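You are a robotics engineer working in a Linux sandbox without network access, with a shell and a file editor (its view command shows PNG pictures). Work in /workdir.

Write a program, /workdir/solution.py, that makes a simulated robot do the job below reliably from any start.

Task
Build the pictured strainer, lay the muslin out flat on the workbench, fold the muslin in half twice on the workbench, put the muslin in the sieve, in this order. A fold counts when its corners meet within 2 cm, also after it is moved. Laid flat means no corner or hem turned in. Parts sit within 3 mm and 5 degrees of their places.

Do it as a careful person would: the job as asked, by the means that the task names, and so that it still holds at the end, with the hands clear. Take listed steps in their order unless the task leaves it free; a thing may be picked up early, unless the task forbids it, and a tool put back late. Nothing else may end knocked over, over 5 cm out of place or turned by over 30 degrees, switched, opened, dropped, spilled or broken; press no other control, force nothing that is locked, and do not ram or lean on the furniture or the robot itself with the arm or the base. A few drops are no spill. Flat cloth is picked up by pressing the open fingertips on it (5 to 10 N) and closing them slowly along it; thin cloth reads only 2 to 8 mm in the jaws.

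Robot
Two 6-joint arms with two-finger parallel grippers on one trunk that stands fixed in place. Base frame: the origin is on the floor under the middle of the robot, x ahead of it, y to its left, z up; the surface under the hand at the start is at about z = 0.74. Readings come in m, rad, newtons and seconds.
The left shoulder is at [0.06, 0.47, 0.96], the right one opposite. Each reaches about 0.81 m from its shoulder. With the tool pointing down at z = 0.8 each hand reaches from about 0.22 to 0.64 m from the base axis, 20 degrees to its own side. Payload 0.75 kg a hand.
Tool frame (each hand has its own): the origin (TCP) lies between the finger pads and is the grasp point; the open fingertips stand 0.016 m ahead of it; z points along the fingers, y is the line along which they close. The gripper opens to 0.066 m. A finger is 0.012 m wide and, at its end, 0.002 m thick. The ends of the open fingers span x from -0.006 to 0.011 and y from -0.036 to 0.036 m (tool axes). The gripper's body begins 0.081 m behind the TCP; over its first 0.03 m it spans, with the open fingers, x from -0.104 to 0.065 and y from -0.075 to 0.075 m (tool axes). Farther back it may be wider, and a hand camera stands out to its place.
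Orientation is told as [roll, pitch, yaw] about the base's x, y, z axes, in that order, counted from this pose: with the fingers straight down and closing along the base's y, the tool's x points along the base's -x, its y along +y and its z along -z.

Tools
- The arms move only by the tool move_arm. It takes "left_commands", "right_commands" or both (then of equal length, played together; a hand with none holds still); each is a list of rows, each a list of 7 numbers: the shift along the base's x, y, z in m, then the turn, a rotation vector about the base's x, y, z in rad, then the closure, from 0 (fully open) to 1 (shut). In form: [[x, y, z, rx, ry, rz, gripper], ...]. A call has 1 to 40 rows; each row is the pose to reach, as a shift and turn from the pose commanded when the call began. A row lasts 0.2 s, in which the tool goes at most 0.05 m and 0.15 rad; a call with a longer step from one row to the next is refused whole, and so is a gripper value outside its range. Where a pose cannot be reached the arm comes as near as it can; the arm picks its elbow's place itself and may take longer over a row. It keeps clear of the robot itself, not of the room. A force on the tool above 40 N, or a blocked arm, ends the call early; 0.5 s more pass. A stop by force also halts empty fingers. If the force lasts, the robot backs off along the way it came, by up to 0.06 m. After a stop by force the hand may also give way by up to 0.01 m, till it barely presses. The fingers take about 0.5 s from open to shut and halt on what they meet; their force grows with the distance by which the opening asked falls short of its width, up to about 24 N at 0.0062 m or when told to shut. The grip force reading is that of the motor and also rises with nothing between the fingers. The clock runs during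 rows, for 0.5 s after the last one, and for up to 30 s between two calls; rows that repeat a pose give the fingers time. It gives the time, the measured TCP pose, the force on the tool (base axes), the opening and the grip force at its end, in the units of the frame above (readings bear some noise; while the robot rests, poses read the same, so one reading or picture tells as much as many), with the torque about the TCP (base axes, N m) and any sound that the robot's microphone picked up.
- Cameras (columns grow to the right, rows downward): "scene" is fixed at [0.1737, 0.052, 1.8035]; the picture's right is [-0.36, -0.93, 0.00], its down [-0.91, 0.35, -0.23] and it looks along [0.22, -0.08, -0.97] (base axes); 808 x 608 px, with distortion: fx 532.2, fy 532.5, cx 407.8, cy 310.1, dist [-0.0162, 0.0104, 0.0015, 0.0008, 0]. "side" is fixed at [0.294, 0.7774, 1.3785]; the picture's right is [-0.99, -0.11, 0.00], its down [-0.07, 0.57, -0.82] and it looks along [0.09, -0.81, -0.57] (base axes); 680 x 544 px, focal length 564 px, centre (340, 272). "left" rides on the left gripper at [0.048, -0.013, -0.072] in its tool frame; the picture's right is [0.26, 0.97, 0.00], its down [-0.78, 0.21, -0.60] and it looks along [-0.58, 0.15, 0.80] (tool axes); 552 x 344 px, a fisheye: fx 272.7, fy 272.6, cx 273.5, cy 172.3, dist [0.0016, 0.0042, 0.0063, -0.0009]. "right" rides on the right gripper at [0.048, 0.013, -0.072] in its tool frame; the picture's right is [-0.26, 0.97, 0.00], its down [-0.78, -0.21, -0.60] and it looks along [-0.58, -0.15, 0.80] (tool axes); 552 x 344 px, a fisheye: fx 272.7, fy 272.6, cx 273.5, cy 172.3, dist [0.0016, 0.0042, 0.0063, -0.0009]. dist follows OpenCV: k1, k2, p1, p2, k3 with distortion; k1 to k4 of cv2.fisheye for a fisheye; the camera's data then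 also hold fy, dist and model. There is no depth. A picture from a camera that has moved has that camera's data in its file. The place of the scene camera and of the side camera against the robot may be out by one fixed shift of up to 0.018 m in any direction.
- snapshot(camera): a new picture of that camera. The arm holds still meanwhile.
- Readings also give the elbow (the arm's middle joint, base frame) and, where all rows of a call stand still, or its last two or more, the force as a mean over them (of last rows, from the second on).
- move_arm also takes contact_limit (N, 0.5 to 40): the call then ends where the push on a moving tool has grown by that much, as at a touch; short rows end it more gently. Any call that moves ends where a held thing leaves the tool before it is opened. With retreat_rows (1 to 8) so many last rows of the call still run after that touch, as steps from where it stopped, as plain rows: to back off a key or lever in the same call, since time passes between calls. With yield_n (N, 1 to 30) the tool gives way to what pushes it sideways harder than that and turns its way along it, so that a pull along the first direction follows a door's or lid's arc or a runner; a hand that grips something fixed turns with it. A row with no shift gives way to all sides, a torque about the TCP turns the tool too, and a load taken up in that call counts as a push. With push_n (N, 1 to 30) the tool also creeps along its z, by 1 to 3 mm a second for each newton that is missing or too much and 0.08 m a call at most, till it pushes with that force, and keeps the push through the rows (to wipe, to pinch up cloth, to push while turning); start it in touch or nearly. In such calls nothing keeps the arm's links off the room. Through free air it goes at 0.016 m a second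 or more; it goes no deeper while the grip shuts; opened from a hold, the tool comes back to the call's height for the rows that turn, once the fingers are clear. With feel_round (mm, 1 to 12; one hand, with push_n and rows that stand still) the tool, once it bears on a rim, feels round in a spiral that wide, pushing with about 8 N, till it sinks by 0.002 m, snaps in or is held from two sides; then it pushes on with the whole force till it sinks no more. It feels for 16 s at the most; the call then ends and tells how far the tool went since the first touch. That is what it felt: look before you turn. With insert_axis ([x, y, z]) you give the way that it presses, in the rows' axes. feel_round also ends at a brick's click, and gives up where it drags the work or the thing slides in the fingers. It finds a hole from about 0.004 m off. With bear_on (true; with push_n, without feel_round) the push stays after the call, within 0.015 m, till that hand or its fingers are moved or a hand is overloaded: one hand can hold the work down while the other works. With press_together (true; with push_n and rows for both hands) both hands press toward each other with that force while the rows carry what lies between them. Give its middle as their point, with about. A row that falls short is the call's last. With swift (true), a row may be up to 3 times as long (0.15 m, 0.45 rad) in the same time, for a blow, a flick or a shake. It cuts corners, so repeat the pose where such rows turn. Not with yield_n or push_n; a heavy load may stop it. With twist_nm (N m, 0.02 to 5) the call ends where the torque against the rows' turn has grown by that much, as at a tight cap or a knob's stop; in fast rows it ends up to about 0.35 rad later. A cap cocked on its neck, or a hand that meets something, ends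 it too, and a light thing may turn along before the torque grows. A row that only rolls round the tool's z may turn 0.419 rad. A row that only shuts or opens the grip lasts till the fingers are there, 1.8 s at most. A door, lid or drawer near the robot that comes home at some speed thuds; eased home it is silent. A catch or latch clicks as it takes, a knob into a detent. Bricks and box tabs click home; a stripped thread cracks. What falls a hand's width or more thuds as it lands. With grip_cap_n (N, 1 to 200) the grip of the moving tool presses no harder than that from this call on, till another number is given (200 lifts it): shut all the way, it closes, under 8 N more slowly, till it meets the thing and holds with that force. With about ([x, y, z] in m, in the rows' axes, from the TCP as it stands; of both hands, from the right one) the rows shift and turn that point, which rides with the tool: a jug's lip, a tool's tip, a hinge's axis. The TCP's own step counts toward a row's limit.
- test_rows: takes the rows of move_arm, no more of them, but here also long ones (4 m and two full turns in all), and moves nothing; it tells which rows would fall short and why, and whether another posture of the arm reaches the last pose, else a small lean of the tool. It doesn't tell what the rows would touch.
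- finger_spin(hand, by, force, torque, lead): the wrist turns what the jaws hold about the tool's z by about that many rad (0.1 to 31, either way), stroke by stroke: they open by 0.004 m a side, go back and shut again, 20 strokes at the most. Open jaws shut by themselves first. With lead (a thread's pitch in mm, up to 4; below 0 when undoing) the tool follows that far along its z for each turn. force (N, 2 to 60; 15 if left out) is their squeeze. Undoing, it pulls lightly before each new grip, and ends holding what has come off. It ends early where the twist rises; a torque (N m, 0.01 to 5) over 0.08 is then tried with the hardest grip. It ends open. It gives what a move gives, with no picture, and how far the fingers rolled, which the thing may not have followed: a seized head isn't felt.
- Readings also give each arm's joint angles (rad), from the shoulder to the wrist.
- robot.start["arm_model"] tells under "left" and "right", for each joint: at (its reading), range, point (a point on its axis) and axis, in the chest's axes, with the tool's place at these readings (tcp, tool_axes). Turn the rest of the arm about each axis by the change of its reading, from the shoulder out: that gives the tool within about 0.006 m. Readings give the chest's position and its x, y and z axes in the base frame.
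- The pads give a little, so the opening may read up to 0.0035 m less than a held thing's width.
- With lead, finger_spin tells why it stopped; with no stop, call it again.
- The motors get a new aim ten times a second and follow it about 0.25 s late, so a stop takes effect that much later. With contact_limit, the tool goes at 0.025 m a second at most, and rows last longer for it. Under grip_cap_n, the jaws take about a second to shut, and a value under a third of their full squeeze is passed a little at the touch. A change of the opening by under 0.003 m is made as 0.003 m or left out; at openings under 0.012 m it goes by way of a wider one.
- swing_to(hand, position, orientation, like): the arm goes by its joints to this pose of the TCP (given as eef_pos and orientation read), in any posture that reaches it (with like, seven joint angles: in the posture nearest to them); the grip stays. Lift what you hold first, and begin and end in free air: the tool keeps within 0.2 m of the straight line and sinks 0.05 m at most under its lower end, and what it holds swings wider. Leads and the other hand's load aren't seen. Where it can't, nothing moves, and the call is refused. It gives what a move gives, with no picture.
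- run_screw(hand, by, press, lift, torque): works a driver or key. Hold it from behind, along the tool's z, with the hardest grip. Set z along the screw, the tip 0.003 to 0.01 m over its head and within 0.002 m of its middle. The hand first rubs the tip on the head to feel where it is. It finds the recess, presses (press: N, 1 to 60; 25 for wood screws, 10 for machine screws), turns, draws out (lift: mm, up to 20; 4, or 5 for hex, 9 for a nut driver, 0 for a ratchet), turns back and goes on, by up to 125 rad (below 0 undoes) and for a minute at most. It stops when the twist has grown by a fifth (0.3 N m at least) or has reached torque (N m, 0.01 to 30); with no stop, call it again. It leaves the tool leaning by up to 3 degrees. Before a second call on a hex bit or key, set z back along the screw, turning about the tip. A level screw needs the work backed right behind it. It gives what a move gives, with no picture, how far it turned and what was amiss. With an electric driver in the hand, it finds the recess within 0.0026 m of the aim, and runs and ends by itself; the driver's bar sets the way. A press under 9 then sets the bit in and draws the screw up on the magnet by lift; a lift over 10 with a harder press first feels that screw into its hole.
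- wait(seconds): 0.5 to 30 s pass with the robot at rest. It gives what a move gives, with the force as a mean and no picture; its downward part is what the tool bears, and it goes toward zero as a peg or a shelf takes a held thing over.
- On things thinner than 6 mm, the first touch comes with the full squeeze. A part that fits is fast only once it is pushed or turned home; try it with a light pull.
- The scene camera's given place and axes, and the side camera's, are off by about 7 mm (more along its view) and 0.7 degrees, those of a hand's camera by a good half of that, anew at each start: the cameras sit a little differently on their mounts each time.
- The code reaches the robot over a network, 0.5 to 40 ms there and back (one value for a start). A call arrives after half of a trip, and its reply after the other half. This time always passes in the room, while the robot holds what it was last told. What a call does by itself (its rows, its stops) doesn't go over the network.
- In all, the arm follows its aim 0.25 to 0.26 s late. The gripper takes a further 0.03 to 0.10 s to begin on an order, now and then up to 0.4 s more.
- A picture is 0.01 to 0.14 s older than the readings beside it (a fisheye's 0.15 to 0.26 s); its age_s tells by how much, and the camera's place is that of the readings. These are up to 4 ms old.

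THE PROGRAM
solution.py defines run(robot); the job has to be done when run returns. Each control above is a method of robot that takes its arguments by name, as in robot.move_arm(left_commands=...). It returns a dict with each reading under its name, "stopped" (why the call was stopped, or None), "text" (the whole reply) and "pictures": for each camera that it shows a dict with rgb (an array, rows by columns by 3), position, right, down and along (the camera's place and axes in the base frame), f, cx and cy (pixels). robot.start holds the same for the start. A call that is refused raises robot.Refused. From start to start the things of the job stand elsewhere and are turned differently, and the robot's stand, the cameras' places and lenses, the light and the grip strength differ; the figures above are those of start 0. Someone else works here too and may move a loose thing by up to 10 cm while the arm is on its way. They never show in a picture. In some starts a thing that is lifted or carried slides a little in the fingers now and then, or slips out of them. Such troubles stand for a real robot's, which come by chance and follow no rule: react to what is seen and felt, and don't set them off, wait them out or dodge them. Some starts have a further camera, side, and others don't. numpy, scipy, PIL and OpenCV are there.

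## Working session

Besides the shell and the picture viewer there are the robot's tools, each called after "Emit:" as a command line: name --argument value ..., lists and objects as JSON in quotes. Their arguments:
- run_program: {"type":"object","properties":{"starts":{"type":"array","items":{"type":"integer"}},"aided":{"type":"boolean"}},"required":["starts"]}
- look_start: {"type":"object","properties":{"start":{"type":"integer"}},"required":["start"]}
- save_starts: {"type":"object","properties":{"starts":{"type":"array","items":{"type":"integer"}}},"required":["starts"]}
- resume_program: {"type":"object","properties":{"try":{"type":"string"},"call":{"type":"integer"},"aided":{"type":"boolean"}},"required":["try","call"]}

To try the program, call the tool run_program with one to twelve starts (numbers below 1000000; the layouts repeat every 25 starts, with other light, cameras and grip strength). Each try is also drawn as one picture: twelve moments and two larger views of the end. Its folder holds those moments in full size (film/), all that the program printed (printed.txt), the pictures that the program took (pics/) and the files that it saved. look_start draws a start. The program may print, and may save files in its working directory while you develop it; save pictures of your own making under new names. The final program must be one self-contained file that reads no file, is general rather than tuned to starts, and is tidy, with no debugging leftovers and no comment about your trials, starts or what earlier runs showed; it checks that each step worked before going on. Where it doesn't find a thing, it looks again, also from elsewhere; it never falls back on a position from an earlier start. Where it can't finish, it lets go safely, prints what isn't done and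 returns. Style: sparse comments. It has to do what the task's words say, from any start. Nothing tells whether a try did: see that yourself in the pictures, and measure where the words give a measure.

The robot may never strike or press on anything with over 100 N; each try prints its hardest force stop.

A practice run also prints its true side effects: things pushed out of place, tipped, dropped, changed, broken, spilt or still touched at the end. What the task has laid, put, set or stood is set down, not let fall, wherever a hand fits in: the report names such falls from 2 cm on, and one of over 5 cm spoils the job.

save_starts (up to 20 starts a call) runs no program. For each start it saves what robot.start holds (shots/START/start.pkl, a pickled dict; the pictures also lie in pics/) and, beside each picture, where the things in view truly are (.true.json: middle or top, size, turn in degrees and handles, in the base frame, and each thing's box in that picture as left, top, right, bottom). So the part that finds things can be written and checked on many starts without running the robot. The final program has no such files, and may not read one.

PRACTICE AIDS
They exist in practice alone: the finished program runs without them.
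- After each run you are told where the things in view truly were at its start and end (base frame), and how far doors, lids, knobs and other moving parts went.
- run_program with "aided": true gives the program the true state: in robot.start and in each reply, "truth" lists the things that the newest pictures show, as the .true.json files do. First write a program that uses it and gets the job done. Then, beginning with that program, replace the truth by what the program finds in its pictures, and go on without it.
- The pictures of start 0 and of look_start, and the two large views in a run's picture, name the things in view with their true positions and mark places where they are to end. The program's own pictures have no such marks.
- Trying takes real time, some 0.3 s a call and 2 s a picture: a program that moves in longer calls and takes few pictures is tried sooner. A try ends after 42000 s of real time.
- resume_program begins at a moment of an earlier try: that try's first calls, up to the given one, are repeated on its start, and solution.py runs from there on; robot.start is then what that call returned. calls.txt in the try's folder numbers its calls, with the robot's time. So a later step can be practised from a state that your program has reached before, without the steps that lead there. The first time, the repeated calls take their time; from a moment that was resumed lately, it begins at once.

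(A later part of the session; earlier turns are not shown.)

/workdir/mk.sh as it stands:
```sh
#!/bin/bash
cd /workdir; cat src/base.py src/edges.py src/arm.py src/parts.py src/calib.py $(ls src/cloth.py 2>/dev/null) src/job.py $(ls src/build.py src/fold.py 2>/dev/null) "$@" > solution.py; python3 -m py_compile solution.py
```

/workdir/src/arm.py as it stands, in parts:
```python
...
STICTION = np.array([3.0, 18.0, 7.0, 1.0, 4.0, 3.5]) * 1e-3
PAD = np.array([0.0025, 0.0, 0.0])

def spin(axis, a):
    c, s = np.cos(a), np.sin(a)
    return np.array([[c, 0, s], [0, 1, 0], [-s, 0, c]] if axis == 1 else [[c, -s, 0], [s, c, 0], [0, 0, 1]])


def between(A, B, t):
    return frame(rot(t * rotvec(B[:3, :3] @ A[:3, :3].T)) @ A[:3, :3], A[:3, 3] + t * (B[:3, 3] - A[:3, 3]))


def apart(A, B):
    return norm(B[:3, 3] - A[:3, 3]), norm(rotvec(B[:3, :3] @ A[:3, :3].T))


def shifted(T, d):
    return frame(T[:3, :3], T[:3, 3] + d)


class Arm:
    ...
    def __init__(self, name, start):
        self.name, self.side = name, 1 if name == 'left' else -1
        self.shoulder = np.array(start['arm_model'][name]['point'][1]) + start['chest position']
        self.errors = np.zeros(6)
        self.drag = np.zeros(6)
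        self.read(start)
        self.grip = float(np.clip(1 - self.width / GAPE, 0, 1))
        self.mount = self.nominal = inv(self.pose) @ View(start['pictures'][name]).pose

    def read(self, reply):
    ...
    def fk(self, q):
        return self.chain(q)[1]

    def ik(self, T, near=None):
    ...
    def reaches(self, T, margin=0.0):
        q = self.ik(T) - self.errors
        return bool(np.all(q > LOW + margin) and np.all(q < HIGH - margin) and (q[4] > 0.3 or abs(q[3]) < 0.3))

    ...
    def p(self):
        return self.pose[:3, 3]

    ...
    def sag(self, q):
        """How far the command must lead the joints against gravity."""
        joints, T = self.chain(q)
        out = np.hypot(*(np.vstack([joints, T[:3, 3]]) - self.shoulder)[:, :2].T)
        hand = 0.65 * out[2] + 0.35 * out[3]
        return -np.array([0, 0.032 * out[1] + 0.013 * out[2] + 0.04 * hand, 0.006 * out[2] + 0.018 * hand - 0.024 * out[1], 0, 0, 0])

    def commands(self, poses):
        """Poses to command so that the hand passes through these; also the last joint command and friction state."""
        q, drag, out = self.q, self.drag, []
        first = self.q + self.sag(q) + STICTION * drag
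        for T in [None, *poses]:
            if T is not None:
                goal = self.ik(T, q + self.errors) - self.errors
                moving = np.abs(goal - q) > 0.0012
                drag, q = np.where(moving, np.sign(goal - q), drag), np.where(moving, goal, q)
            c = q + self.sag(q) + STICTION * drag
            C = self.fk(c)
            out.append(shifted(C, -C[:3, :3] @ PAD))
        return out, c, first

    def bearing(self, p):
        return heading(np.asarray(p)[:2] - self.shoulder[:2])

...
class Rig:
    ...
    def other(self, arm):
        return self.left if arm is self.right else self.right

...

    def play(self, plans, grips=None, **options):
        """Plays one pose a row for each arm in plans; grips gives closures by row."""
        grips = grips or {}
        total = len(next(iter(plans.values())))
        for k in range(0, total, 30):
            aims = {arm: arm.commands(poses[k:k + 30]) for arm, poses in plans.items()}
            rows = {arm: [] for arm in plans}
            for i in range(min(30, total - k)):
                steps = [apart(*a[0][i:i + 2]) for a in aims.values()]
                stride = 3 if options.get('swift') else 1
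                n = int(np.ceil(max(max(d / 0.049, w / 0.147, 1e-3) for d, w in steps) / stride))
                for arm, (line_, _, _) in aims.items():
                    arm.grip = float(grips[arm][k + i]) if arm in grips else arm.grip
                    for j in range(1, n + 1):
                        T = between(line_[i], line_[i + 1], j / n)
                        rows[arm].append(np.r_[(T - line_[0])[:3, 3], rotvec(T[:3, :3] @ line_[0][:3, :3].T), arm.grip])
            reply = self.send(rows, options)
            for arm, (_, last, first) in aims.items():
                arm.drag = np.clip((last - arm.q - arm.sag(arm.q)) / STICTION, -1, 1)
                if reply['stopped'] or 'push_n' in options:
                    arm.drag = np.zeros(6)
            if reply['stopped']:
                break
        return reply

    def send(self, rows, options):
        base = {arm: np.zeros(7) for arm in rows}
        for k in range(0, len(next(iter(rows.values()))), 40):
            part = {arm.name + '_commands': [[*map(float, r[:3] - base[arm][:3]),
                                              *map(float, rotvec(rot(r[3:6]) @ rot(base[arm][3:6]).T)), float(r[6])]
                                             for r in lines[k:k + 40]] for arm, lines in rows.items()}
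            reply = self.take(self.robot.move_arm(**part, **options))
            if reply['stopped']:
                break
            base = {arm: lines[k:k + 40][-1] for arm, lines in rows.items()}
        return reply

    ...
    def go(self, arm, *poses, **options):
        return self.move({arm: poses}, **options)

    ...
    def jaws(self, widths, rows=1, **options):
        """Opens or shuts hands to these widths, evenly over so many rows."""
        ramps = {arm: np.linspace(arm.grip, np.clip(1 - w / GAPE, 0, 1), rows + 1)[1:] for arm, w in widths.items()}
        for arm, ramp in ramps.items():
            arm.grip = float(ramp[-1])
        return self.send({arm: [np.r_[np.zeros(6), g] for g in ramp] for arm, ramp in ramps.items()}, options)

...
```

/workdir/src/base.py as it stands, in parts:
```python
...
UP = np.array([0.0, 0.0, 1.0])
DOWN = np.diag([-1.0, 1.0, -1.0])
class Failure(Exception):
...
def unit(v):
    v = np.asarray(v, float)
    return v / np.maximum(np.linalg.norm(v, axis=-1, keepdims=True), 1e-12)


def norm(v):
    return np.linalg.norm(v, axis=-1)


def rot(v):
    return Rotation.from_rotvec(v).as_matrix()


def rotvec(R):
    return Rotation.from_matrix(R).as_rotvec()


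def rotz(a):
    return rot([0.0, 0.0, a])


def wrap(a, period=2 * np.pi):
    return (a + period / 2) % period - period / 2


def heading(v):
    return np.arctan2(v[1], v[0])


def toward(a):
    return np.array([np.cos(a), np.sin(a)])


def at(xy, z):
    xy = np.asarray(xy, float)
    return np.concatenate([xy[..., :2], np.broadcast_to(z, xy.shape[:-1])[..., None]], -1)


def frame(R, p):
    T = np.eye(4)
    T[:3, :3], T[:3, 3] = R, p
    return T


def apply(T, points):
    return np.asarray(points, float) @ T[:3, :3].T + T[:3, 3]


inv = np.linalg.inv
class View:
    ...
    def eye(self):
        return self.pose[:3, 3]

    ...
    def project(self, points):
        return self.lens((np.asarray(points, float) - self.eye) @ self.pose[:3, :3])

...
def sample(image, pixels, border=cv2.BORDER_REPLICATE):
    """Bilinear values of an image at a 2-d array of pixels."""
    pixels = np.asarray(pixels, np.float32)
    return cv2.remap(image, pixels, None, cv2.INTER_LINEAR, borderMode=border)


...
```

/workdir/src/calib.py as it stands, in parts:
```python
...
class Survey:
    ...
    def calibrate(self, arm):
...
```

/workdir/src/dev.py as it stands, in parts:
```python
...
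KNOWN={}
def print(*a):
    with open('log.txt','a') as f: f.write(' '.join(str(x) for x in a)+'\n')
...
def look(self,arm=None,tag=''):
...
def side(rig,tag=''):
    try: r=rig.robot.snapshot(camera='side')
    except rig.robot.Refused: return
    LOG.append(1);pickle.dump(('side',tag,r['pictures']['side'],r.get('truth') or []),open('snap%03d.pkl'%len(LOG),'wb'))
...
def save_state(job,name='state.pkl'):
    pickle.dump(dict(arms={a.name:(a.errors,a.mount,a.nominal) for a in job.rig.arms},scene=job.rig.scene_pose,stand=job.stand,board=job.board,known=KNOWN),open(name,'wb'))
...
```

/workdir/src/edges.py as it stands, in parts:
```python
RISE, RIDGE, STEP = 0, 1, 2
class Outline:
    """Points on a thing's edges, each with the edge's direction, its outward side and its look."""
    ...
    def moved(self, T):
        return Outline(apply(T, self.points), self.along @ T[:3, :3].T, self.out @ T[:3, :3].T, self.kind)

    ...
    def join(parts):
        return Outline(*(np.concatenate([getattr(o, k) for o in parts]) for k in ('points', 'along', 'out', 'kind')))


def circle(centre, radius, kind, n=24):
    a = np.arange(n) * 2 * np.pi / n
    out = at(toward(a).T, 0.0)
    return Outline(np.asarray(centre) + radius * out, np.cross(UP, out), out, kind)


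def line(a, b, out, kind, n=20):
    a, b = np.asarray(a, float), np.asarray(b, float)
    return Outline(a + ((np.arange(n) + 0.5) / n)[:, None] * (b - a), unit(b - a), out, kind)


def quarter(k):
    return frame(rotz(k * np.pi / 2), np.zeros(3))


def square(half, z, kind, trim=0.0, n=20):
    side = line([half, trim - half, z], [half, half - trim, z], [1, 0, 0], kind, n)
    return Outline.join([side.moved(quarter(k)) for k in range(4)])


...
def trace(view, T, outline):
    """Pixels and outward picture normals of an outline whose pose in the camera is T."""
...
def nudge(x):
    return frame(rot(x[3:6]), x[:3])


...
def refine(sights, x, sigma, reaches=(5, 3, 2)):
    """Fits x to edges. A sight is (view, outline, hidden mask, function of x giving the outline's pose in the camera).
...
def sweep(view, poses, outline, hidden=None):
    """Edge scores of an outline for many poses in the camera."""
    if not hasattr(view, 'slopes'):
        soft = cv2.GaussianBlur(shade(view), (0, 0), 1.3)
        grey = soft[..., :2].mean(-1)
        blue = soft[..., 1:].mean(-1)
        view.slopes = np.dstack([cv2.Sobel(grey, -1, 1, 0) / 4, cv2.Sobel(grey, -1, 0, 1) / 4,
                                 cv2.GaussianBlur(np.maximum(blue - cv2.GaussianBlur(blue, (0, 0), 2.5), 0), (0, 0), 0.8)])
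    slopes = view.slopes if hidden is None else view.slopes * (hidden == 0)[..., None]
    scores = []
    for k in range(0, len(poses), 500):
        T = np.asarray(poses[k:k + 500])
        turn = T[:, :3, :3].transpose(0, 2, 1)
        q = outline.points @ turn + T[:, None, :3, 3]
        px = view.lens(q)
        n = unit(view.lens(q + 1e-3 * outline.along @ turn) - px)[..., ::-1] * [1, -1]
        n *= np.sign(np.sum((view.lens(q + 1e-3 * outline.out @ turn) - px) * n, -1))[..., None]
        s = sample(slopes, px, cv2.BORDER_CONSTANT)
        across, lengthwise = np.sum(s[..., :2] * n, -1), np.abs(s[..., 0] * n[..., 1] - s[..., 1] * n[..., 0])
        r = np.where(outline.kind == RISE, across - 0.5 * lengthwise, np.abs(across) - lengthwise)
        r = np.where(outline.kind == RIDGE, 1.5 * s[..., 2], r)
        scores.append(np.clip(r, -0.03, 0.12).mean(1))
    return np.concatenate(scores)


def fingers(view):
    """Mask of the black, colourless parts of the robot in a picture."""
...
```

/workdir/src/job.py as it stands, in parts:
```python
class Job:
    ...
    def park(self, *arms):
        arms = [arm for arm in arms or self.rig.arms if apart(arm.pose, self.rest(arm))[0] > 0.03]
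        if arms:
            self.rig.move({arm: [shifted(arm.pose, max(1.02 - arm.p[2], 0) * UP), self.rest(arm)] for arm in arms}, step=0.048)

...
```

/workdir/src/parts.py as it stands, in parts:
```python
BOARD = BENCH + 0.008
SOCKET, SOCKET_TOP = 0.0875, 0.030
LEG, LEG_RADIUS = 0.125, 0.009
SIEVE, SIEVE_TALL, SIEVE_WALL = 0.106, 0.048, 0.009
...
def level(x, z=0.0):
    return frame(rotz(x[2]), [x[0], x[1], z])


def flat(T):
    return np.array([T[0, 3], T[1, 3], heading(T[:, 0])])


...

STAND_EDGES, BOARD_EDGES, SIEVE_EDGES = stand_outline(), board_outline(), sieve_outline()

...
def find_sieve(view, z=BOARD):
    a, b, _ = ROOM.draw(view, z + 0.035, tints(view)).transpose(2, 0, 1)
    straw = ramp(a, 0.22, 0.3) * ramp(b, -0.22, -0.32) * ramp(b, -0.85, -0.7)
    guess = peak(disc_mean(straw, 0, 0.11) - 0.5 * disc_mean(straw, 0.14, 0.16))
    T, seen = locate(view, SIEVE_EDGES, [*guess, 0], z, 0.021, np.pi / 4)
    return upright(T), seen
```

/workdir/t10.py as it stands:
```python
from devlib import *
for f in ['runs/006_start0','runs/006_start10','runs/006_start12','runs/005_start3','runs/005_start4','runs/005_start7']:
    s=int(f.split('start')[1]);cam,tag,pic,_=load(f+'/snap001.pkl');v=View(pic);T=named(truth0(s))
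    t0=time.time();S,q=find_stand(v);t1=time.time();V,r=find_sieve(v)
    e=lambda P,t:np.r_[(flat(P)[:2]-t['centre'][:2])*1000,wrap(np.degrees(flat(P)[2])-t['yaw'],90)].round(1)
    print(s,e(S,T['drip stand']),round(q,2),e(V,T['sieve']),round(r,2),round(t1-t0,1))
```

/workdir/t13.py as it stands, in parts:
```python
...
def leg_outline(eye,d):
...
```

```bash
cd /workdir; python3 - <<'E'
s=open('src/arm.py').read()
s=s.replace("PAD = np.array","STIFFNESS = np.array([60.0, 150.0, 330.0, 30.0, 60.0, 30.0])\nPAD = np.array",1)
s=s.replace("        self.drag = np.zeros(6)\n        self.read(start)","        self.lead = np.zeros(6)\n        self.read(start)")
old=s[s.index("    def commands(self, poses):"):s.index("    def bearing(self, p):")]
new='''    def strain(self, q, force):
        """How far the command must lead the joints for the hand to push with a force."""
        torque = np.array([(self.fk(q + d) - self.fk(q))[:3, 3] @ force for d in np.eye(6) * 1e-6]) / 1e-6
        return torque / STIFFNESS

    def commands(self, poses, force=None):
        """The present command and those that take the hand through these poses; also the last one by joints."""
        q, out = self.q, []
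        drag, c = np.clip(self.lead / STICTION, -1, 1), self.q + self.sag(self.q) + self.lead
        for k, T in enumerate([None, *poses]):
            if T is not None:
                goal = self.ik(T, q + self.errors) - self.errors
                moving = np.abs(goal - q) > 0.0012
                drag, q = np.where(moving, np.sign(goal - q), drag), np.where(moving, goal, q)
                c = q + self.sag(q) + STICTION * drag
                if force is not None:
                    c += self.strain(q, force[k - 1])
            C = self.fk(c)
            out.append(shifted(C, -C[:3, :3] @ PAD))
        return out, c

'''
s=s.replace(old,new)
old=s[s.index("    def play(self"):s.index("    def send(self")]
new='''    def play(self, plans, grips=None, forces=None, touch=False, **options):
        """Plays one pose a row for each arm in plans; grips and forces give its closures and pushes by row."""
        grips, forces = grips or {}, forces or {}
        total = len(next(iter(plans.values())))
        for k in range(0, total, 30):
            aims = {arm: arm.commands(poses[k:k + 30], forces[arm][k:] if arm in forces else None)
                    for arm, poses in plans.items()}
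            rows = {arm: [] for arm in plans}
            for i in range(min(30, total - k)):
                steps = [apart(*a[0][i:i + 2]) for a in aims.values()]
                stride = 3 if options.get('swift') else 1
                n = int(np.ceil(max(max(d / 0.049, w / 0.147, 1e-3) for d, w in steps) / stride))
                for arm, (way, _) in aims.items():
                    arm.grip = float(grips[arm][k + i]) if arm in grips else arm.grip
                    for j in range(1, n + 1):
                        T = between(way[i], way[i + 1], j / n)
                        rows[arm].append(np.r_[(T - way[0])[:3, 3], rotvec(T[:3, :3] @ way[0][:3, :3].T), arm.grip])
            reply = self.send(rows, options)
            for arm, (_, last) in aims.items():
                arm.lead = last - arm.q - arm.sag(arm.q)
                if reply['stopped'] or 'push_n' in options:
                    arm.lead = np.zeros(6)
                elif not (touch or arm in forces):
                    arm.lead = np.clip(arm.lead, -STICTION, STICTION)
            if reply['stopped']:
                break
        return reply

    def press(self, goals, newtons, rows=3):
        """Pushes straight down with hands that bear on something at about these poses."""
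        forces = -UP * np.linspace(0, newtons, rows + 1)[1:, None]
        return self.play({arm: [T] * rows for arm, T in goals.items()}, forces={arm: forces for arm in goals})

'''
s=s.replace(old,new)
open('src/arm.py','w').write(s)

s=open('src/parts.py').read()
s=s.replace("LEG, LEG_RADIUS = 0.125, 0.009","SOCKET_FLOOR = 0.006\nLEG, LEG_BODY, LEG_RADIUS = 0.125, 0.1075, 0.0095")
s=s.replace("STAND_EDGES, BOARD_EDGES",'''def leg_outline(eye):
    """Edges of a leg that stands on the origin, as seen from an eye."""
    parts = []
    for radius, low, high, n in ((LEG_RADIUS, 0.014, 0.058, 22), (LEG_RADIUS, 0.072, LEG_BODY, 20), (0.0048, 0.109, 0.117, 8)):
        for s in (-1, 1):
            out = at(toward(heading(eye) + s * np.arccos(min(radius / norm(eye[:2]), 1))), 0.0)
            parts.append(line(radius * out + low * UP, radius * out + high * UP, out, STEP, n))
    top = circle(LEG_BODY * UP, LEG_RADIUS, STEP, 36)
    return Outline.join(parts + [top[top.out[:, :2] @ unit(eye[:2]) > -0.6]])


def cover(view, points, mask=None):
    """Adds the hull of some points to a mask."""
    mask = np.zeros((view.h, view.w), np.uint8) if mask is None else mask
    hull = cv2.convexHull(np.clip(view.project(points), -3000, 3000).astype(np.int32))
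    cv2.fillConvexPoly(mask, hull, 1)
    cv2.polylines(mask, [hull], True, 1, 5)
    return mask


def leg_hull(T):
    return apply(T, np.vstack([circle(z * UP, LEG_RADIUS + 0.001, STEP, 12).points for z in (0, 0.06, LEG)]))


def settle_on(view, outline, T, sigma, grid, hidden=None, reaches=(4, 3, 2)):
    """Pose of an outline near T, and the share of its edges in view that agree. The search starts from a grid of nudges."""
    axes = [np.arange(-span, span + 1e-9, step) for span, step in grid]
    x = np.stack(np.meshgrid(*axes), -1).reshape(-1, 6)
    poses = np.tile(np.eye(4), (len(x), 1, 1))
    poses[:, :3, :3], poses[:, :3, 3] = rot(x[:, 3:]), x[:, :3]
    base = inv(view.pose) @ T
    best = x[np.argmax(sweep(view, base @ poses, outline[::2], hidden))]
    x, _, found = refine([(view, outline, hidden, lambda x: base @ nudge(x))], best, sigma, reaches)
    px, _, visible = trace(view, base @ nudge(x), outline)
    if hidden is not None:
        visible &= sample(hidden, px[None])[0] == 0
    return T @ nudge(x), len(found[0][0]) / max(visible.sum(), 0.25 * len(outline))


STAND_EDGES, BOARD_EDGES''',1)
open('src/parts.py','w').write(s)

s=open('src/edges.py').read()
s=s.replace('''        view.slopes = np.dstack([cv2.Sobel(grey, -1, 1, 0) / 4, cv2.Sobel(grey, -1, 0, 1) / 4,
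                                 cv2.GaussianBlur(np.maximum(blue - cv2.GaussianBlur(blue, (0, 0), 2.5), 0), (0, 0), 0.8)])
    slopes = view.slopes if hidden is None else view.slopes * (hidden == 0)[..., None]
''','''        ridge = cv2.GaussianBlur(np.maximum(blue - cv2.GaussianBlur(blue, (0, 0), 2.5), 0), (0, 0), 0.8)
        layers = (grey, soft[..., 0] - soft[..., 1], soft[..., 2] - soft[..., 1])
        view.slopes = np.dstack([cv2.Sobel(c, -1, *d) / 4 for c in layers for d in ((1, 0), (0, 1))] + [ridge])
    slopes = view.slopes if hidden is None else view.slopes * (hidden == 0)[..., None]
    slopes = [np.ascontiguousarray(slopes[..., :4]), np.ascontiguousarray(slopes[..., 4:])]
''')
s=s.replace('''        s = sample(slopes, px, cv2.BORDER_CONSTANT)
        across, lengthwise = np.sum(s[..., :2] * n, -1), np.abs(s[..., 0] * n[..., 1] - s[..., 1] * n[..., 0])
        r = np.where(outline.kind == RISE, across - 0.5 * lengthwise, np.abs(across) - lengthwise)
        r = np.where(outline.kind == RIDGE, 1.5 * s[..., 2], r)
''','''        s = np.dstack([sample(layer, px, cv2.BORDER_CONSTANT) for layer in slopes])
        sx, sy, nx, ny = s[..., 0:6:2], s[..., 1:6:2], n[..., :1], n[..., 1:]
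        across, lengthwise = sx * nx + sy * ny, np.abs(sx * ny - sy * nx)
        r = np.where(outline.kind == RISE, across[..., 0] - 0.5 * lengthwise[..., 0], norm(across) - norm(lengthwise))
        r = np.where(outline.kind == RIDGE, 1.5 * s[..., 6], r)
''')
open('src/edges.py','w').write(s)
E
cat > src/build.py <<'E'


FIXED = (0, 1)
RACK = [(-0.126, w) for w in (-0.15, -0.09, -0.03, 0.03)]
SEAT = BOARD + SOCKET_FLOOR + LEG_BODY


def leaning(p, yaw, lean):
    return frame(spin(2, yaw) @ spin(1, -lean) @ DOWN, p)


def least_lean(arm, places, rise):
    """The least lean with which a hand gets to places, each a point and a yaw, and rises from them."""
    for lean in np.arange(0, 0.85, 0.03):
        if all(arm.reaches(leaning(p + z * UP, yaw, lean), 0.04) for (p, yaw), up in zip(places, rise) for z in (-0.005, up)):
            return lean
    return np.inf


def plumb(T, p):
    """T stood upright at p by the least turn."""
    axis = np.cross(T[:3, 2], UP)
    return frame(rot(unit(axis) * np.arcsin(min(norm(axis), 1))) @ T[:3, :3], p)


class Builder:
    def __init__(self, job):
        self.job, self.rig = job, job.rig
        self.planted = []

    def socket(self, corner, stand=None):
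        return apply(self.job.stand if stand is None else stand, [corner[0] * SOCKET, corner[1] * SOCKET, SOCKET_FLOOR])

    def see_leg(self, view, T, span):
        outline = leg_outline(apply(inv(T), view.eye))
        grid = [(span, 0.0015), (span, 0.0015), (0.002, 0.002), FIXED, FIXED, FIXED]
        return settle_on(view, outline, T, [0.01, 0.01, 0.0015, 0.006, 0.006, 1e-4], grid, fingers(view), (6, 4, 3, 2))

    def see_held_leg(self, view, arm, held):
        """The leg's pose in the hand, where it may have slid or pivoted about the closing line."""
        pivot = frame(held[:3, :3], np.zeros(3))
        outline = leg_outline(apply(inv(arm.pose @ held), view.eye)).moved(inv(pivot) @ held)
        grid = [(0.004, 0.001), (0.001, 0.001), (0.016, 0.001), FIXED, (0.15, 0.03), FIXED]
        T, seen = settle_on(view, outline, arm.pose @ pivot, [0.003, 0.001, 0.008, 0.008, 0.05, 1e-4], grid, fingers(view), (5, 3, 2))
        return inv(arm.pose) @ T @ inv(pivot) @ held, seen

    def see_stand(self, view, hidden, span=0.006):
        for corner in self.planted:
            cover(view, leg_hull(frame(np.eye(3), self.socket(corner))), hidden)
        grid = [(span, 0.002), (span, 0.002), FIXED, FIXED, FIXED, (4 * span, 0.012)]
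        return settle_on(view, STAND_EDGES, self.job.stand, [0.01, 0.01, 0.0015, 0.006, 0.006, 0.04], grid, hidden)

    def take_leg(self, arm, foot, lean):
        """Grips a standing leg and lifts it; gives its pose in the hand."""
        rig, yaw = self.rig, arm.bearing(foot)
        height = self.grip_height(lean)
        leg = frame(rotz(yaw), foot)
        rig.go(arm, shifted(leaning(foot + height * UP, yaw, lean), (LEG + 0.03 - height) * UP), step=0.048, grip=0.3)
        for span in (0.012, 0.004):
            leg, seen = self.see_leg(rig.look(arm), leg, span)
            print('  leg seen', round(seen, 2), (leg[:3, 3] - foot) * 1000)
            if seen < 0.45:
                return None
            grasp = leaning(apply(leg, height * UP), yaw, lean)
            if apart(arm.pose, grasp)[0] > 0.001:
                rig.go(arm, shifted(grasp, max(arm.p[2] - grasp[2, 3], 0) * UP), grasp, step=0.025)
        rig.jaws({arm: 0}, 3)
        if not 0.014 < arm.width < 0.022:
            rig.jaws({arm: 0.046})
            return None
        held = inv(arm.pose) @ leg
        held[1, 3] = 0
        rig.go(arm, shifted(arm.pose, 0.025 * UP), step=0.012)
        return held

    def grip_height(self, lean):
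        return 0.087 if lean < 0.3 else 0.05

    def plant_leg(self, arm, held, corner):
        rig, depth = self.rig, SOCKET_TOP - SOCKET_FLOOR
        turn = frame(rotz(arm.bearing(self.socket(corner)) - arm.bearing(arm.p)), np.zeros(3))
        leg = plumb(turn @ arm.pose @ held, self.socket(corner))
        clear = BOARD + 0.065 - (arm.pose @ held)[2, 3]
        rig.go(arm, shifted(arm.pose, clear * UP), shifted(leg, 0.06 * UP) @ inv(held), shifted(leg, (depth + 0.01) * UP) @ inv(held), step=0.04)
        for attempt in range(6):
            for _ in range(4):
                view = rig.look(arm)
                if arm.width < 0.014:
                    return False
                held, seen = self.see_held_leg(view, arm, held)
                stand, sure = self.see_stand(view, cover(view, leg_hull(arm.pose @ held), fingers(view)))
                leg = plumb(arm.pose @ held, self.socket(corner, stand))
                off = (arm.pose @ held)[:3, 3] - leg[:3, 3]
                print('  hover', round(seen, 2), round(sure, 2), 'off', off * 1000, 'held', held[:3, 3] * 1000, 'tilt', np.degrees((arm.pose @ held)[:2, 2]), dev_leg(self, view, corner))
                if norm(off[:2]) < 0.0008 and depth < off[2] < depth + 0.006:
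                    break
                rig.go(arm, shifted(leg, (depth + 0.003) * UP) @ inv(held), step=0.01)
            rig.go(arm, shifted(leg, (depth - 0.008) * UP) @ inv(held), step=0.004, touch=True)
            off = (arm.pose @ held)[:3, 3] - leg[:3, 3]
            print('  probe', off * 1000)
            if off[2] < depth - 0.004:
                break
            rig.go(arm, shifted(leg, (depth + 0.005) * UP) @ inv(held), step=0.01)
        else:
            return False
        leg[:2, 3] += off[:2] / 2
        rig.go(arm, leg @ inv(held), step=0.006, touch=True)
        print('  down', ((arm.pose @ held)[:3, 3] - leg[:3, 3]) * 1000)
        r = rig.press({arm: leg @ inv(held)}, 10)
        print('  pressed', ((arm.pose @ held)[:3, 3] - leg[:3, 3]) * 1000, arm.force, dev_leg(self, rig.look(arm), corner), r['text'][-80:] if 'click' in r['text'] else '')
        rig.press({arm: arm.pose}, 0, 2)
        rig.jaws({arm: 0.046}, 2)
        rig.go(arm, shifted(arm.pose, (BOARD + LEG + 0.05 - arm.p[2]) * UP))
        self.job.stand = level(flat(stand), BOARD)
        self.planted.append(corner)
        return True

    def legs(self):
        rig, job = self.rig, self.job
        free = [apply(job.board, [*slot, 0]) for slot in RACK]
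        for corner in ((1, -1), (1, 1), (-1, -1), (-1, 1)):
            options = []
            for arm in rig.arms:
                k = -1 if arm.side > 0 else 0
                places = [(p + 0.06 * UP, arm.bearing(p)) for p in (free[k], self.socket(corner))]
                options.append((least_lean(arm, places, (0.1, 0.08)) + 0.1 * (arm is rig.right), k, arm))
            lean, k, arm = min(options, key=lambda o: o[0])
            lean -= 0.1 * (arm is rig.right)
            print('corner', corner, arm.name, round(lean, 2), rig.clock)
            job.park(rig.other(arm))
            held = self.take_leg(arm, free.pop(k), lean)
            if held is None or not self.plant_leg(arm, held, corner):
                raise Failure('leg')

    def see_sieve(self, view, T, grid, sigma, hidden):
        return settle_on(view, SIEVE_EDGES, T, sigma, grid, hidden, (6, 4, 3, 2))

    def sieve_grips(self, sieve):
        """Ways to carry the sieve by a wall: cost, arm, its pose in the sieve, and the sieve's pose on the legs."""
        seat = shifted(self.job.stand, (SEAT - BOARD) * UP)
        legs = np.array([self.socket(c)[:2] for c in self.planted])
        for arm in self.rig.arms:
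            for wall in range(4):
                for yaw in (0, np.pi):
                    local = quarter(wall) @ frame(rotz(yaw), [0, SIEVE - SIEVE_WALL / 2, SIEVE_TALL - 0.003])
                    for k in range(4):
                        ends = [sieve @ local, seat @ quarter(k) @ local]
                        places = [(T[:3, 3], heading(T[:, 0])) for T in ends]
                        twist = [abs(wrap(a - arm.bearing(p))) for p, a in places]
                        if max(twist) < 1.4 and norm(legs - ends[0][:2, 3]).min() > 0.11:
                            lean = least_lean(arm, places, (0.15, 0.04))
                            if np.isfinite(lean):
                                cost = lean + 0.1 * sum(twist) + 0.3 * abs(wrap(places[0][1] - places[1][1]))
                                yield cost, arm, local @ leaning(np.zeros(3), 0, lean), k

    def sieve(self):
        rig, job = self.rig, self.job
        job.park()
        sieve, seen = find_sieve(rig.look())
        cost, arm, local, k = min(self.sieve_grips(sieve), key=lambda o: o[0])
        print('sieve', seen, arm.name, cost, local[:3, 3], k, rig.clock)
        rig.go(arm, shifted(sieve @ local, 0.13 * UP), step=0.048, grip=0.45)
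        level_sigma = [0.01, 0.01, 0.0015, 0.006, 0.006, 0.05]
        for span, height in ((0.01, 0.0), (0.002, 0.0)):
            view = rig.look(arm)
            new, seen = self.see_sieve(view, sieve, [(span, 0.001), (span, 0.001), FIXED, FIXED, FIXED, (3 * span, 0.006)], level_sigma, fingers(view))
            print('  seen', seen, (new - sieve)[:3, 3] * 1000, np.degrees(rotvec(new[:3, :3] @ sieve[:3, :3].T)))
            sieve = new
            if apart(arm.pose, sieve @ local)[0] > 0.001:
                rig.go(arm, shifted(sieve @ local, max(arm.p[2] - (sieve @ local)[2, 3], 0) * UP), sieve @ local, step=0.025)
        rig.jaws({arm: 0}, 3)
        print('  width', arm.width)
        local = inv(sieve) @ arm.pose
        rig.go(arm, shifted(arm.pose, 0.03 * UP), shifted(arm.pose, 0.16 * UP), step=0.02)
        print('  lifted', arm.width, arm.force)
        out = at(unit((job.stand @ quarter(k) @ local)[:2, 3] - job.stand[:2, 3]), 0.0)
        for shift, height in ((-0.06, 0.045), (0, 0.03), (0, 0.023), (0, 0.023)):
            seat = shifted(job.stand, (SEAT - BOARD) * UP) @ quarter(k)
            rig.go(arm, shifted(seat, shift * out + height * UP) @ local, step=0.03)
            view = rig.look(arm)
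            outline = SIEVE_EDGES.moved(inv(local))
            grid = [(0.004, 0.002), FIXED, (0.004, 0.001), (0.12, 0.01), (0.06, 0.02), FIXED]
            T, seen = settle_on(view, outline, arm.pose, [0.005, 0.002, 0.005, 0.1, 0.1, 0.03], grid, fingers(view), (6, 4, 3, 2))
            print('  held', seen, (inv(arm.pose) @ T)[:3, 3] * 1000, np.degrees(rotvec((inv(arm.pose) @ T)[:3, :3])))
            local = local @ inv(T) @ arm.pose
            if shift:
                box = apply(arm.pose @ inv(local), np.vstack([square(SIEVE, z, STEP).points for z in (0, SIEVE_TALL)]))
                stand, sure = self.see_stand(view, cover(view, box, fingers(view)))
                print('  stand', sure, (stand - job.stand)[:3, 3] * 1000, np.degrees(rotvec(stand[:3, :3] @ job.stand[:3, :3].T)))
            E = inv(seat) @ arm.pose @ inv(local)
            print('  off', E[:3, 3] * 1000, np.degrees(rotvec(E[:3, :3])), dev_sieve(self, rig.look()))
        rig.go(arm, shifted(seat, -0.002 * UP) @ local, step=0.005, touch=True)
        E = inv(seat) @ arm.pose @ inv(local)
        print('  down', E[:3, 3] * 1000, np.degrees(rotvec(E[:3, :3])), dev_sieve(self, rig.look()))
        side(rig)
        r = rig.press({arm: arm.pose}, 8)
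        print('  pressed', dev_sieve(self, rig.look(arm)), 'click' in r['text'])
        rig.press({arm: arm.pose}, 0, 2)
        rig.jaws({arm: 0.036}, 2)
        rig.go(arm, shifted(arm.pose, 0.08 * UP))
        rig.look(arm)
        job.park()
        print('  end', dev_sieve(self, rig.look()))
        side(rig)
E
cat >> src/dev.py <<'E'
def true_stand():
    s=KNOWN['drip stand'];return level([*s['centre'][:2],np.radians(s['yaw']+90)],BOARD)
def dev_leg(b,view,corner):
    if 'legs' not in KNOWN: return ''
    S=true_stand();want=np.array([corner[0]*SOCKET,corner[1]*SOCKET,SOCKET_FLOOR+LEG/2])
    d,t=min(((apply(inv(S),t['centre'])-want,t['tilt']) for t in KNOWN['legs']),key=lambda x:norm(x[0]))
    return 'TRUE',(d*1000).round(1),t
def dev_sieve(b,view):
    t=[t for t in view.truth if t['name']=='sieve' and 'centre' in t]
    if not t: return ''
    t=t[0];S=true_stand()
    return 'TRUE',(apply(inv(S),t['centre'])*1000).round(1),t['tilt'],wrap(t['yaw']-KNOWN['drip stand']['yaw'],90),t['foot_top_z']
E
cat > src/exp5.py <<'E'


def run(robot):
    job=Job(robot);rig=job.rig
    job.calibrate()
    save_state(job)
    b=Builder(job)
    try:
        b.legs()
        b.sieve()
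    except Failure as e: print('FAIL',e)
    save_state(job,'built.pkl')
    print('end',rig.clock)
E
./mk.sh src/dev.py src/exp5.py; python3 t10.py
```

```text
0 [-3.   1.2  0.2] 0.91 [-0.2  2.5 -0.6] 0.91 0.5
10 [-1.2 -5.6  0.9] 0.84 [-4.7 -4.2  0.5] 0.83 0.4
12 [ -8.2 -22.4  -0.4] 0.91 [ -8.3 -22.4  -0.5] 0.97 0.4
3 [ 2.7 -4.5  0.7] 0.93 [  1.  -13.8   0.8] 0.67 0.4
4 [8.6 2.2 0.1] 0.93 [ 6.4 -0.2 -0.1] 0.98 0.4
7 [ 8.4 -5.3  0.4] 0.82 [-0.9 -2.8 -0.1] 0.84 0.4
```

Emit:
run_program --starts '[0,3]' --aided true

```text
start 0: the program ran to its end; ended at 180 s after 163 calls; force stops 1, the hardest at 40 N; side effects: none; picture: runs/010_start0/film.png
truly, at the start (base frame, m): bamboo leg middle [0.314, 0.178, 0.81], turned 91.0 degrees; bamboo leg middle [0.315, 0.118, 0.81], turned 91.0 degrees; bamboo leg middle [0.317, 0.058, 0.81], turned 91.0 degrees; bamboo leg middle [0.318, -0.002, 0.81], turned 91.0 degrees; sieve middle [0.529, 0.282, 0.772], turned -100.0 degrees; muslin middle [0.435, -0.242, 0.758], its own corners [[0.53, -0.269, 0.742], [0.497, -0.192, 0.741], [0.368, -0.155, 0.742], [0.414, -0.341, 0.741]], 26% lying open; workbench top [0.593, -0.23, 0.74], turned 91.0 degrees; sieve top [0.529, 0.282, 0.772], turned 80.0 degrees; parts board middle [0.44, 0.151, 0.75], turned -89.0 degrees; drip stand middle [0.478, 0.032, 0.771], turned -89.0 degrees; basket middle [0.384, -0.605, 0.765], turned -89.0 degrees
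truly, at the end (base frame, m): bamboo leg middle [0.561, 0.137, 0.816], turned 105.0 degrees; bamboo leg middle [0.385, 0.132, 0.816], turned 99.0 degrees; bamboo leg middle [0.391, -0.044, 0.817], turned 78.0 degrees; sieve middle [0.479, 0.03, 0.903], turned -88.0 degrees; muslin middle [0.435, -0.242, 0.758], its own corners [[0.53, -0.269, 0.742], [0.497, -0.192, 0.741], [0.368, -0.155, 0.742], [0.414, -0.341, 0.741]], 26% lying open; workbench top [0.593, -0.23, 0.74], turned 91.0 degrees; sieve top [0.479, 0.03, 0.903], turned 92.0 degrees; basket middle [0.384, -0.605, 0.765], turned -89.0 degrees; folded yellow t-shirt middle [0.437, 0.602, 0.769], turned -87.0 degrees; folded yellow t-shirt middle [0.454, 0.608, 0.749], turned -90.0 degrees

start 3: the program ran to its end; ended at 198 s after 185 calls; force stops 0; side effects: none; picture: runs/010_start3/film.png
truly, at the start (base frame, m): bamboo leg middle [0.389, 0.159, 0.81], turned 90.0 degrees; bamboo leg middle [0.389, 0.099, 0.81], turned 90.0 degrees; bamboo leg middle [0.39, 0.039, 0.81], turned 90.0 degrees; bamboo leg middle [0.39, -0.021, 0.81], turned 90.0 degrees; sieve middle [0.617, 0.281, 0.772], turned -86.0 degrees; muslin middle [0.439, -0.291, 0.76], its own corners [[0.523, -0.286, 0.746], [0.464, -0.236, 0.741], [0.362, -0.235, 0.741], [0.435, -0.39, 0.741]], 22% lying open; workbench top [0.66, -0.255, 0.74], turned 90.0 degrees; sieve top [0.617, 0.281, 0.772], turned 94.0 degrees; parts board middle [0.514, 0.13, 0.75], turned -90.0 degrees; drip stand middle [0.55, 0.01, 0.771], turned -90.0 degrees; basket middle [0.442, -0.626, 0.765], turned -90.0 degrees
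truly, at the end (base frame, m): bamboo leg middle [0.461, 0.092, 0.817], turned 97.0 degrees; bamboo leg middle [0.456, -0.084, 0.817], turned 79.0 degrees; bamboo leg middle [0.634, -0.087, 0.817], turned 66.0 degrees; sieve middle [0.551, 0.004, 0.893], turned -91.0 degrees; muslin middle [0.439, -0.291, 0.76], its own corners [[0.523, -0.286, 0.746], [0.464, -0.236, 0.741], [0.362, -0.235, 0.741], [0.435, -0.39, 0.741]], 22% lying open; workbench top [0.66, -0.255, 0.74], turned 90.0 degrees; sieve top [0.551, 0.004, 0.894], turned 89.0 degrees; basket middle [0.442, -0.626, 0.765], turned -90.0 degrees
```

```bash
cd /workdir; for s in 0 3; do sed "s/array(//g; s/)//g; s/  */ /g; s/\(\.[0-9]\)[0-9]\{2,\}/\1/g" runs/010_start$s/log.txt | cut -c1-170; echo; done
```

```text
corner (1, -1 right 0.36 49.5
 leg seen 0.8 [1.2 2.25 0.4]
 leg seen 0.89 [ 0.2 0.0 -2.2]
 hover 1.0 0.61 off [-1.6 -0.2 39.7] held [16.4 0.0 46.1] tilt [-0.6 -1.2] ('TRUE', [-0. , -0. , 41.5], 2
 hover 0.98 0.61 off [ 2.1 1.5 30.2] held [16.4 0.1 46.1] tilt [-0.2 -0.3 ] ('TRUE', [ 5. , 1.9, 31.5], 1
 hover 0.96 0.45 off [ 2.0 1.1 24.2] held [16.5 0.1 46.0] tilt [0.0 0.1] ('TRUE', [ 3. , 0.9, 23.5], 0
 hover 0.98 0.35 off [-1.3 -1.6 20.6] held [16.7 0.1 45.9 ] tilt [0.3 0.3 ] ('TRUE', [ 1. , -0.1, 24.5], 0
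 probe [ 2.9 2.5 29.6]
 hover 0.97 0.64 off [ 2.4 2.0 38.5 ] held [16.5 0.1 46.0] tilt [-0.8 -0.7] ('TRUE', [ 4. , 1.9, 43.5], 2
 hover 1.0 0.65 off [ 2.3 1.6 38.0] held [16.5 0.1 46.0] tilt [-0.6 -0.4] ('TRUE', [ 4. , 1.9, 39.5], 1
 hover 0.98 0.49 off [ 0.5 0.3 26.2] held [16.5 0.1 46.0 ] tilt [-0.0 -0.0] ('TRUE', [ 2. , 0.9, 26.5], 1
 probe [-0.4 0.2 14.4]
 down [-0.4 0.3 -0.2]
 pressed [-0.6 0.1 -2.0] [ 6.6 6.6 18.3] ('TRUE', [ 1. , -0.1, -0.5], 0 
corner (1, 1 left 0.15 78.1
 leg seen 0.9 [ 0.4 -3.1 0.2]
 leg seen 0.92 [-0.5 -0.8 -1.6]
 hover 0.88 0.77 off [ 2.9 -6.4 64.4] held [ 9.9 -1.3 83.2] tilt [-1.9 2.3] ('TRUE', [ 3.4, -5.6, 63.5], 3
 hover 0.87 0.76 off [ 4.1 -3.9 32.5] held [10.8 -1.4 83.5] tilt [-0.5 0.4 ] ('TRUE', [ 7.5, -3.8, 30.5], 1
 hover 0.91 0.66 off [ 2.0 -0.0 22.1] held [10.9 -1.4 83.3] tilt [ 0.0 -0.0] ('TRUE', [ 4.6, -1.7, 21.5], 1
 hover 0.86 0.62 off [-1.6 2.0 20.9] held [10.7 -1.3 83.3] tilt [ 0.4 -0.3] ('TRUE', [ 0.6, -0.5, 20.5], 0
 probe [-0.3 0.5 19.0]
 down [ 1.3 -0.5 7.6]
 pressed [-0.6 1.2 -2.3] [-10.3 10.2 13.1] ('TRUE', [ 0.6, -0.5, 0.5], 1 
corner (-1, -1 right 0.06 102.2
 leg seen 0.95 [-0.6 0.3 2.8 ]
 leg seen 0.93 [0.2 0.1 0.6]
 hover 0.94 0.49 off [ 0.6 3.4 35.8] held [ 0.7 0.6 83.3] tilt [-1.9 -2.5] ('TRUE', [ 0.5, 2.5, 34.5], 4
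 hover 0.96 0.44 off [ 1.1 1.3 29.6] held [ 0.6 0.5 83.5] tilt [-0.3 -0.3] ('TRUE', [ 1.4, 1.5, 28.5], 1
 hover 0.97 0.46 off [ 0.2 -0.4 26.9] held [ 0.6 0.5 83.5] tilt [-0.0 0.0] ('TRUE', [ 1.4, 0.5, 26.5], 1
 probe [ 0.6 0.7 16.3]
 down [1.4 2.2 9.8]
 pressed [-2.5 -2.3 -8.5] [ 1.6 -0.2 14.5] ('TRUE', [-1.6, -0.4, -0.5], 0 
corner (-1, 1 left 0.0 126.1
 leg seen 0.87 [ 0.7 -2.7 1.6]
 leg seen 0.78 [-0.2 -0.8 -1.7 ]
 hover 0.9 0.61 off [-0.4 -1.5 39.6] held [-0.4 -1.1 83.5] tilt [0.1 0.7] ('TRUE', [ 1.5, -1.4, 38.5], 1
 hover 0.85 0.42 off [-0.4 -0.0 26.6] held [-0.5 -1.1 83.5] tilt [-0.1 0.1] ('TRUE', [ 0.5, -0.4, 26.5], 1
 probe [-1.6 0.5 13.0]
 down [0.2 0.2 0.2]
 pressed [0.1 0.1 0.2 ] [ 5.5 -7.5 12.4] ('TRUE', [-1. , -0.9, 0.5], 1 
sieve 0.9 left 0.1 [0. 0.1 0.0 ] 0 151.9
 seen 0.8 [-0.2 2.0 -3.5] [ 0.2 0.0 -0.3]
 seen 0.6 [-0.4 -0.4 0.1] [ 0.0 -0.0 0.3]
 width 0.0
 lifted 0.0 [ 0.5 0. -8.2]
 held 0.6 [ 0.9 -0.1 -0.1] [ 0.8 -0.8 -0.2]
 stand 0.1 [ 0.0 -2.8 -0.0 ] [-0.0 -0.0 0.2]
 off [ -0.9 -62.1 53.9 ] [-1.2 -1.2 0.0 ] ('TRUE', [ -3.1, -62. , 189. ], 1, 1.0, [0.91, 0.9]
 STOP 167.3 stopped in row 3 (left hand: the force on the tool passed its limit at 40 N (the readings are from after the stop; the commanded pose is now the measured one
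 held 0.5 [0.8 0.1 0.5] [-1.8 -0.9 -0.0]
 off [ -2.9 -30.37 15.6] [ 2.8 -0.0 -0.1] ('TRUE', [ -1.6, -34. , 157. ], 2, 1.0, [0.8, 0.9]
 held 0.5 [-1.9 1.1 2.0] [ 3.2 -3.1 0.0]
 off [-0.1 -4.8 11.3] [-2.5 -2.0 -0.1] ('TRUE', [ -2.6, -16.9, 152. ], 2, 0.0, [0.8, 0.9]
 held 0.65 [-0.1 -0.9 -1.0] [-3.6 0.0 -0.2]
 off [ 3.01 5.2 20.4] [ 3.5 -0.1 0.2] ('TRUE', [ 0.6, -12. , 162. ], 4, 0.0, [0.8, 0.9]
 down [ 6.1 1.6 15.3] [-0.6 -1.4 0.2] ('TRUE', [ 2.5, -13.1, 156. ], 1, 0.0, [0.8, 0.9]
 pressed ('TRUE', [ 3.5, -13.1, 156. ], 0, 0.0, [0.8, 0.9] False
 end ('TRUE', [ 2.4, -17.1, 155. ], 0, 0.0, [0.8, 0.9]
end 180.0

corner (1, -1 right 0.6 49.5
 leg seen 0.81 [1.1 0.7 1.4]
 leg seen 0.83 [ 1.4 -0.5 -2.2]
 hover 0.88 0.7 off [ 4.7 3.7 35.2] held [24.2 0.1 43.4] tilt [-3.4 -2.6] ('TRUE', [-0.5, -1.5, 39.5], 5
 hover 0.85 0.67 off [ 3.1 0.9 32.4] held [24.5 0.1 43.6] tilt [-0.5 -0.3] ('TRUE', [ 1.5, -0.5, 36.5], 1
 hover 0.86 0.64 off [ 1.0 -2.0 28.2] held [23.9 0.1 42.6] tilt [-0.3 -0.2] ('TRUE', [ 1.5, -1.5, 32.5], 1
 hover 0.85 0.71 off [ 3.5 1.0 32.5] held [24.8 0.1 43.8] tilt [-0.3 -0.3] ('TRUE', [ 2.5, -0.5, 36.5], 1
 probe [-1.3 -0.1 16.4]
 down [0.3 0.0 5.8 ]
 pressed [ 0.9 -0.3 3.2] [10.2 5.8 14.3] ('TRUE', [-2.5, -1.5, 7.5], 2 
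corner (1, 1 left 0.51 72.4
 leg seen 0.94 [ 2.0 -0.2 0.3]
 leg seen 0.81 [ 2.2 2.7 -1.5]
 hover 0.89 0.44 off [-2.0 -1.0 35.7] held [25.0 -0.2 43.8] tilt [-0.0 0.6] ('TRUE', [-2. , 1. , 38.5], 1
 hover 0.89 0.4 off [ 1.3 0.8 29.7] held [25.1 -0.2 43.8] tilt [-0.2 0.2] ('TRUE', [ 1. , 2.1, 31.5], 1
 hover 0.86 0.39 off [ 1.8 0.9 27.2] held [24.9 -0.2 43.8] tilt [-0.1 0.3] ('TRUE', [ 1. , 1.1, 30.5], 0
 hover 0.91 0.44 off [ 0.5 -2.3 28.5] held [25.0 -0.29 43.8] tilt [-0.0 0.2 ] ('TRUE', [ 0. , -2. , 32.5], 0
 probe [ 0.8 0.7 15.7]
 down [ 5.1 -3.1 14.1]
 pressed [ -2.9 2.7 -12.3 ] [ 6.3 -3.7 10.9] ('TRUE', [ 0.5, -0.5, 0.5], 0 
corner (-1, -1 right 0.15 100.3
 leg seen 0.89 [ 0.2 -1.0 2.1]
 leg seen 0.9 [ 0.8 -1.8 -0.0]
 hover 0.71 0.74 off [ 8.5 10.5 36.2] held [-2.9 0.4 75.1] tilt [-4.8 -5.2] ('TRUE', [ 1. , 3. , 36.5], 5
 hover 0.85 0.34 off [-4.6 -4.1 25.7] held [ 3.15 0.6 74.2] tilt [2.2 2.3] ('TRUE', [-3. , -2.1, 25.5], 3
 hover 0.84 0.33 off [-5.2 -4.8 22.1] held [ 4.0 0.8 73.8] tilt [0.9 0.9] ('TRUE', [-2. , -2.1, 22.5], 1
 hover 0.87 0.49 off [ 0.0 -0.0 26.3] held [ 4.0 0.9 73.7 ] tilt [-0.0 -0.0] ('TRUE', [ 2. , 1. , 26.5], 1
 probe [ 1.8 2.3 21.6]
 hover 0.91 0.61 off [ 1.2 1.0 28.9] held [ 3.9 0.8 73.7] tilt [-0.1 -0.2] ('TRUE', [ 3. , 1. , 29.5], 1
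 hover 0.87 0.61 off [ 2.6 1.2 30.4] held [ 3.9 0.8 73.8] tilt [-0.2 -0.3] ('TRUE', [ 3. , 2. , 30.5], 1
 hover 0.88 0.47 off [ 0.1 -0.7 26.3] held [ 4.0 0.8 73.7] tilt [-0.0 0.0] ('TRUE', [ 1. , -0. , 26.5], 1
 probe [ 1.0 0.4 21.1]
 hover 0.88 0.47 off [-0.7 -0.5 27.6] held [ 4.1 0.8 73.7] tilt [0.1 0.2] ('TRUE', [ 1. , 1. , 28.5], 1
 hover 0.87 0.56 off [ 0.3 0.6 29.8] held [ 4.4 0.9 73.8] tilt [-0.0 0.0] ('TRUE', [ 2. , 2. , 29.5], 1
 probe [-0.2 1.5 21.7]
 hover 0.86 0.49 off [-2.1 -1.1 28.7] held [ 3.8 0.8 73.7] tilt [-0.5 -0.4] ('TRUE', [ 0. , -0. , 31.5], 2
 hover 0.87 0.69 off [ 3.9 3.3 38.6] held [ 4.0 0.9 73.7] tilt [-0.7 -0.4] ('TRUE', [ 3.9, 4. , 38.5], 2
 hover 0.9 0.57 off [ 2.1 0.8 28.2] held [ 3.8 0.9 73.7] tilt [-0.0 -0.1] ('TRUE', [ 3. , 1. , 28.5], 1
 hover 0.9 0.46 off [ 0.4 -0.9 22.9] held [ 3.7 0.8 73.8] tilt [0.2 0.1] ('TRUE', [ 1. , -1. , 23.5], 1
 probe [-1.0 -0.7 17.6]
 down [-0.1 0.1 1.6]
 pressed [ 0.4 -0.5 -0.9] [-1.5 -1. 18.3] ('TRUE', [ 0. , -1. , -0.5], 0 
corner (-1, 1 left 0.0 140.5
 leg seen 0.84 [ 1.2 -0.4 1.2 ]
 leg seen 0.81 [1.0 1.5 2.3]
 hover 0.7 0.4 off [-3.9 -2.0 31.8 ] held [ 0.2 -1.4 89.4] tilt [ 1.3 -0.6] ('TRUE', [-2. , -4. , 34.5], 1
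 hover 0.92 0.39 off [-3.1 -0.3 26.2] held [-0.0 -1.7 86.5] tilt [-0.1 0.9] ('TRUE', [-0. , -1. , 26.5], 2
 hover 0.83 0.47 off [ 3.6 -1.4 32.0] held [-0.0 -1.8 86.5] tilt [-0.2 0.4] ('TRUE', [ 4. , -0.9, 31.5], 1
 hover 0.87 0.44 off [ 1.5 1.8 24.4] held [-0.0 -1.8 86.6] tilt [ 0.1 -0.1 ] ('TRUE', [ 0.9, 1. , 22.5], 1
 probe [-0.1 -0.0 17.7]
 down [ 0.6 -1.0 2.3 ]
 pressed [ 0.6 -0.8 1.9] [-9.4 8.5 16.1] ('TRUE', [-1. , -1. , 0.5], 1 
sieve 0.9 left 0.3 [0. 0.1 0.0 ] 0 168.4
 seen 0.9 [ 5.1 -1.0 0.2] [-0.1 0.0 -0.0]
 seen 0.7 [-0.7 0.9 -0.3] [ 0.0 -0.1 -0.1]
 width 0.0
 lifted 0.0 [ 0.3 -0.3 -7.7]
 held 0.65 [0.7 0.2 0.7] [ 0.5 -1.6 0.0]
 stand 0.05 [-0.0 1.8 0.0] [ 0.0 -0.0 0.3]
 off [-19.5 -44.5 44.6] [-1.6 -2.3 -0.3] ('TRUE', [-25.3, -38.4, 180. ], 1, 0.0, [0.9, 0.9]
 held 0.5 [ 2.5 0.0 -0.7] [-1.0 -0.0 0.1]
 off [-3.4 1.4 26.0] [1.2 0.2 0.0] ('TRUE', [ -3. , 1.9, 169. ], 2, 1.0, [0.8, 0.9]
 held 0.6 [ 2.6 -0.0 -0.8] [ 0.0 -0.4 -0.0]
 off [-3.5 0.5 15.4] [ 0.8 0.0 -0.2] ('TRUE', [ -1., 2., 152.], 2, 0.0, [0.8, 0.93]
 held 0.6 [0.1 0.0 0.2] [-0.0 -0.2 0.0]
 off [ 0.9 0.5 31.5] [-0.5 -0.7 -0.1] ('TRUE', [ 2.9, 3.1, 169. ], 2, 1.0, [0.89, 0.9]
 down [ 0.9 -2.0 1.8] [-0.8 0.0 0.1] ('TRUE', [ 4. , 0.1, 145. ], 4, 1.0, [0.8, 0.9]
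 pressed ('TRUE', [ 3. , 0.1, 146. ], 6, 1.0, [0.8, 0.9] False
 end ('TRUE', [ 4. , 1.1, 145. ], 4, 0.0, [0.8, 0.9]
end 197.7
```

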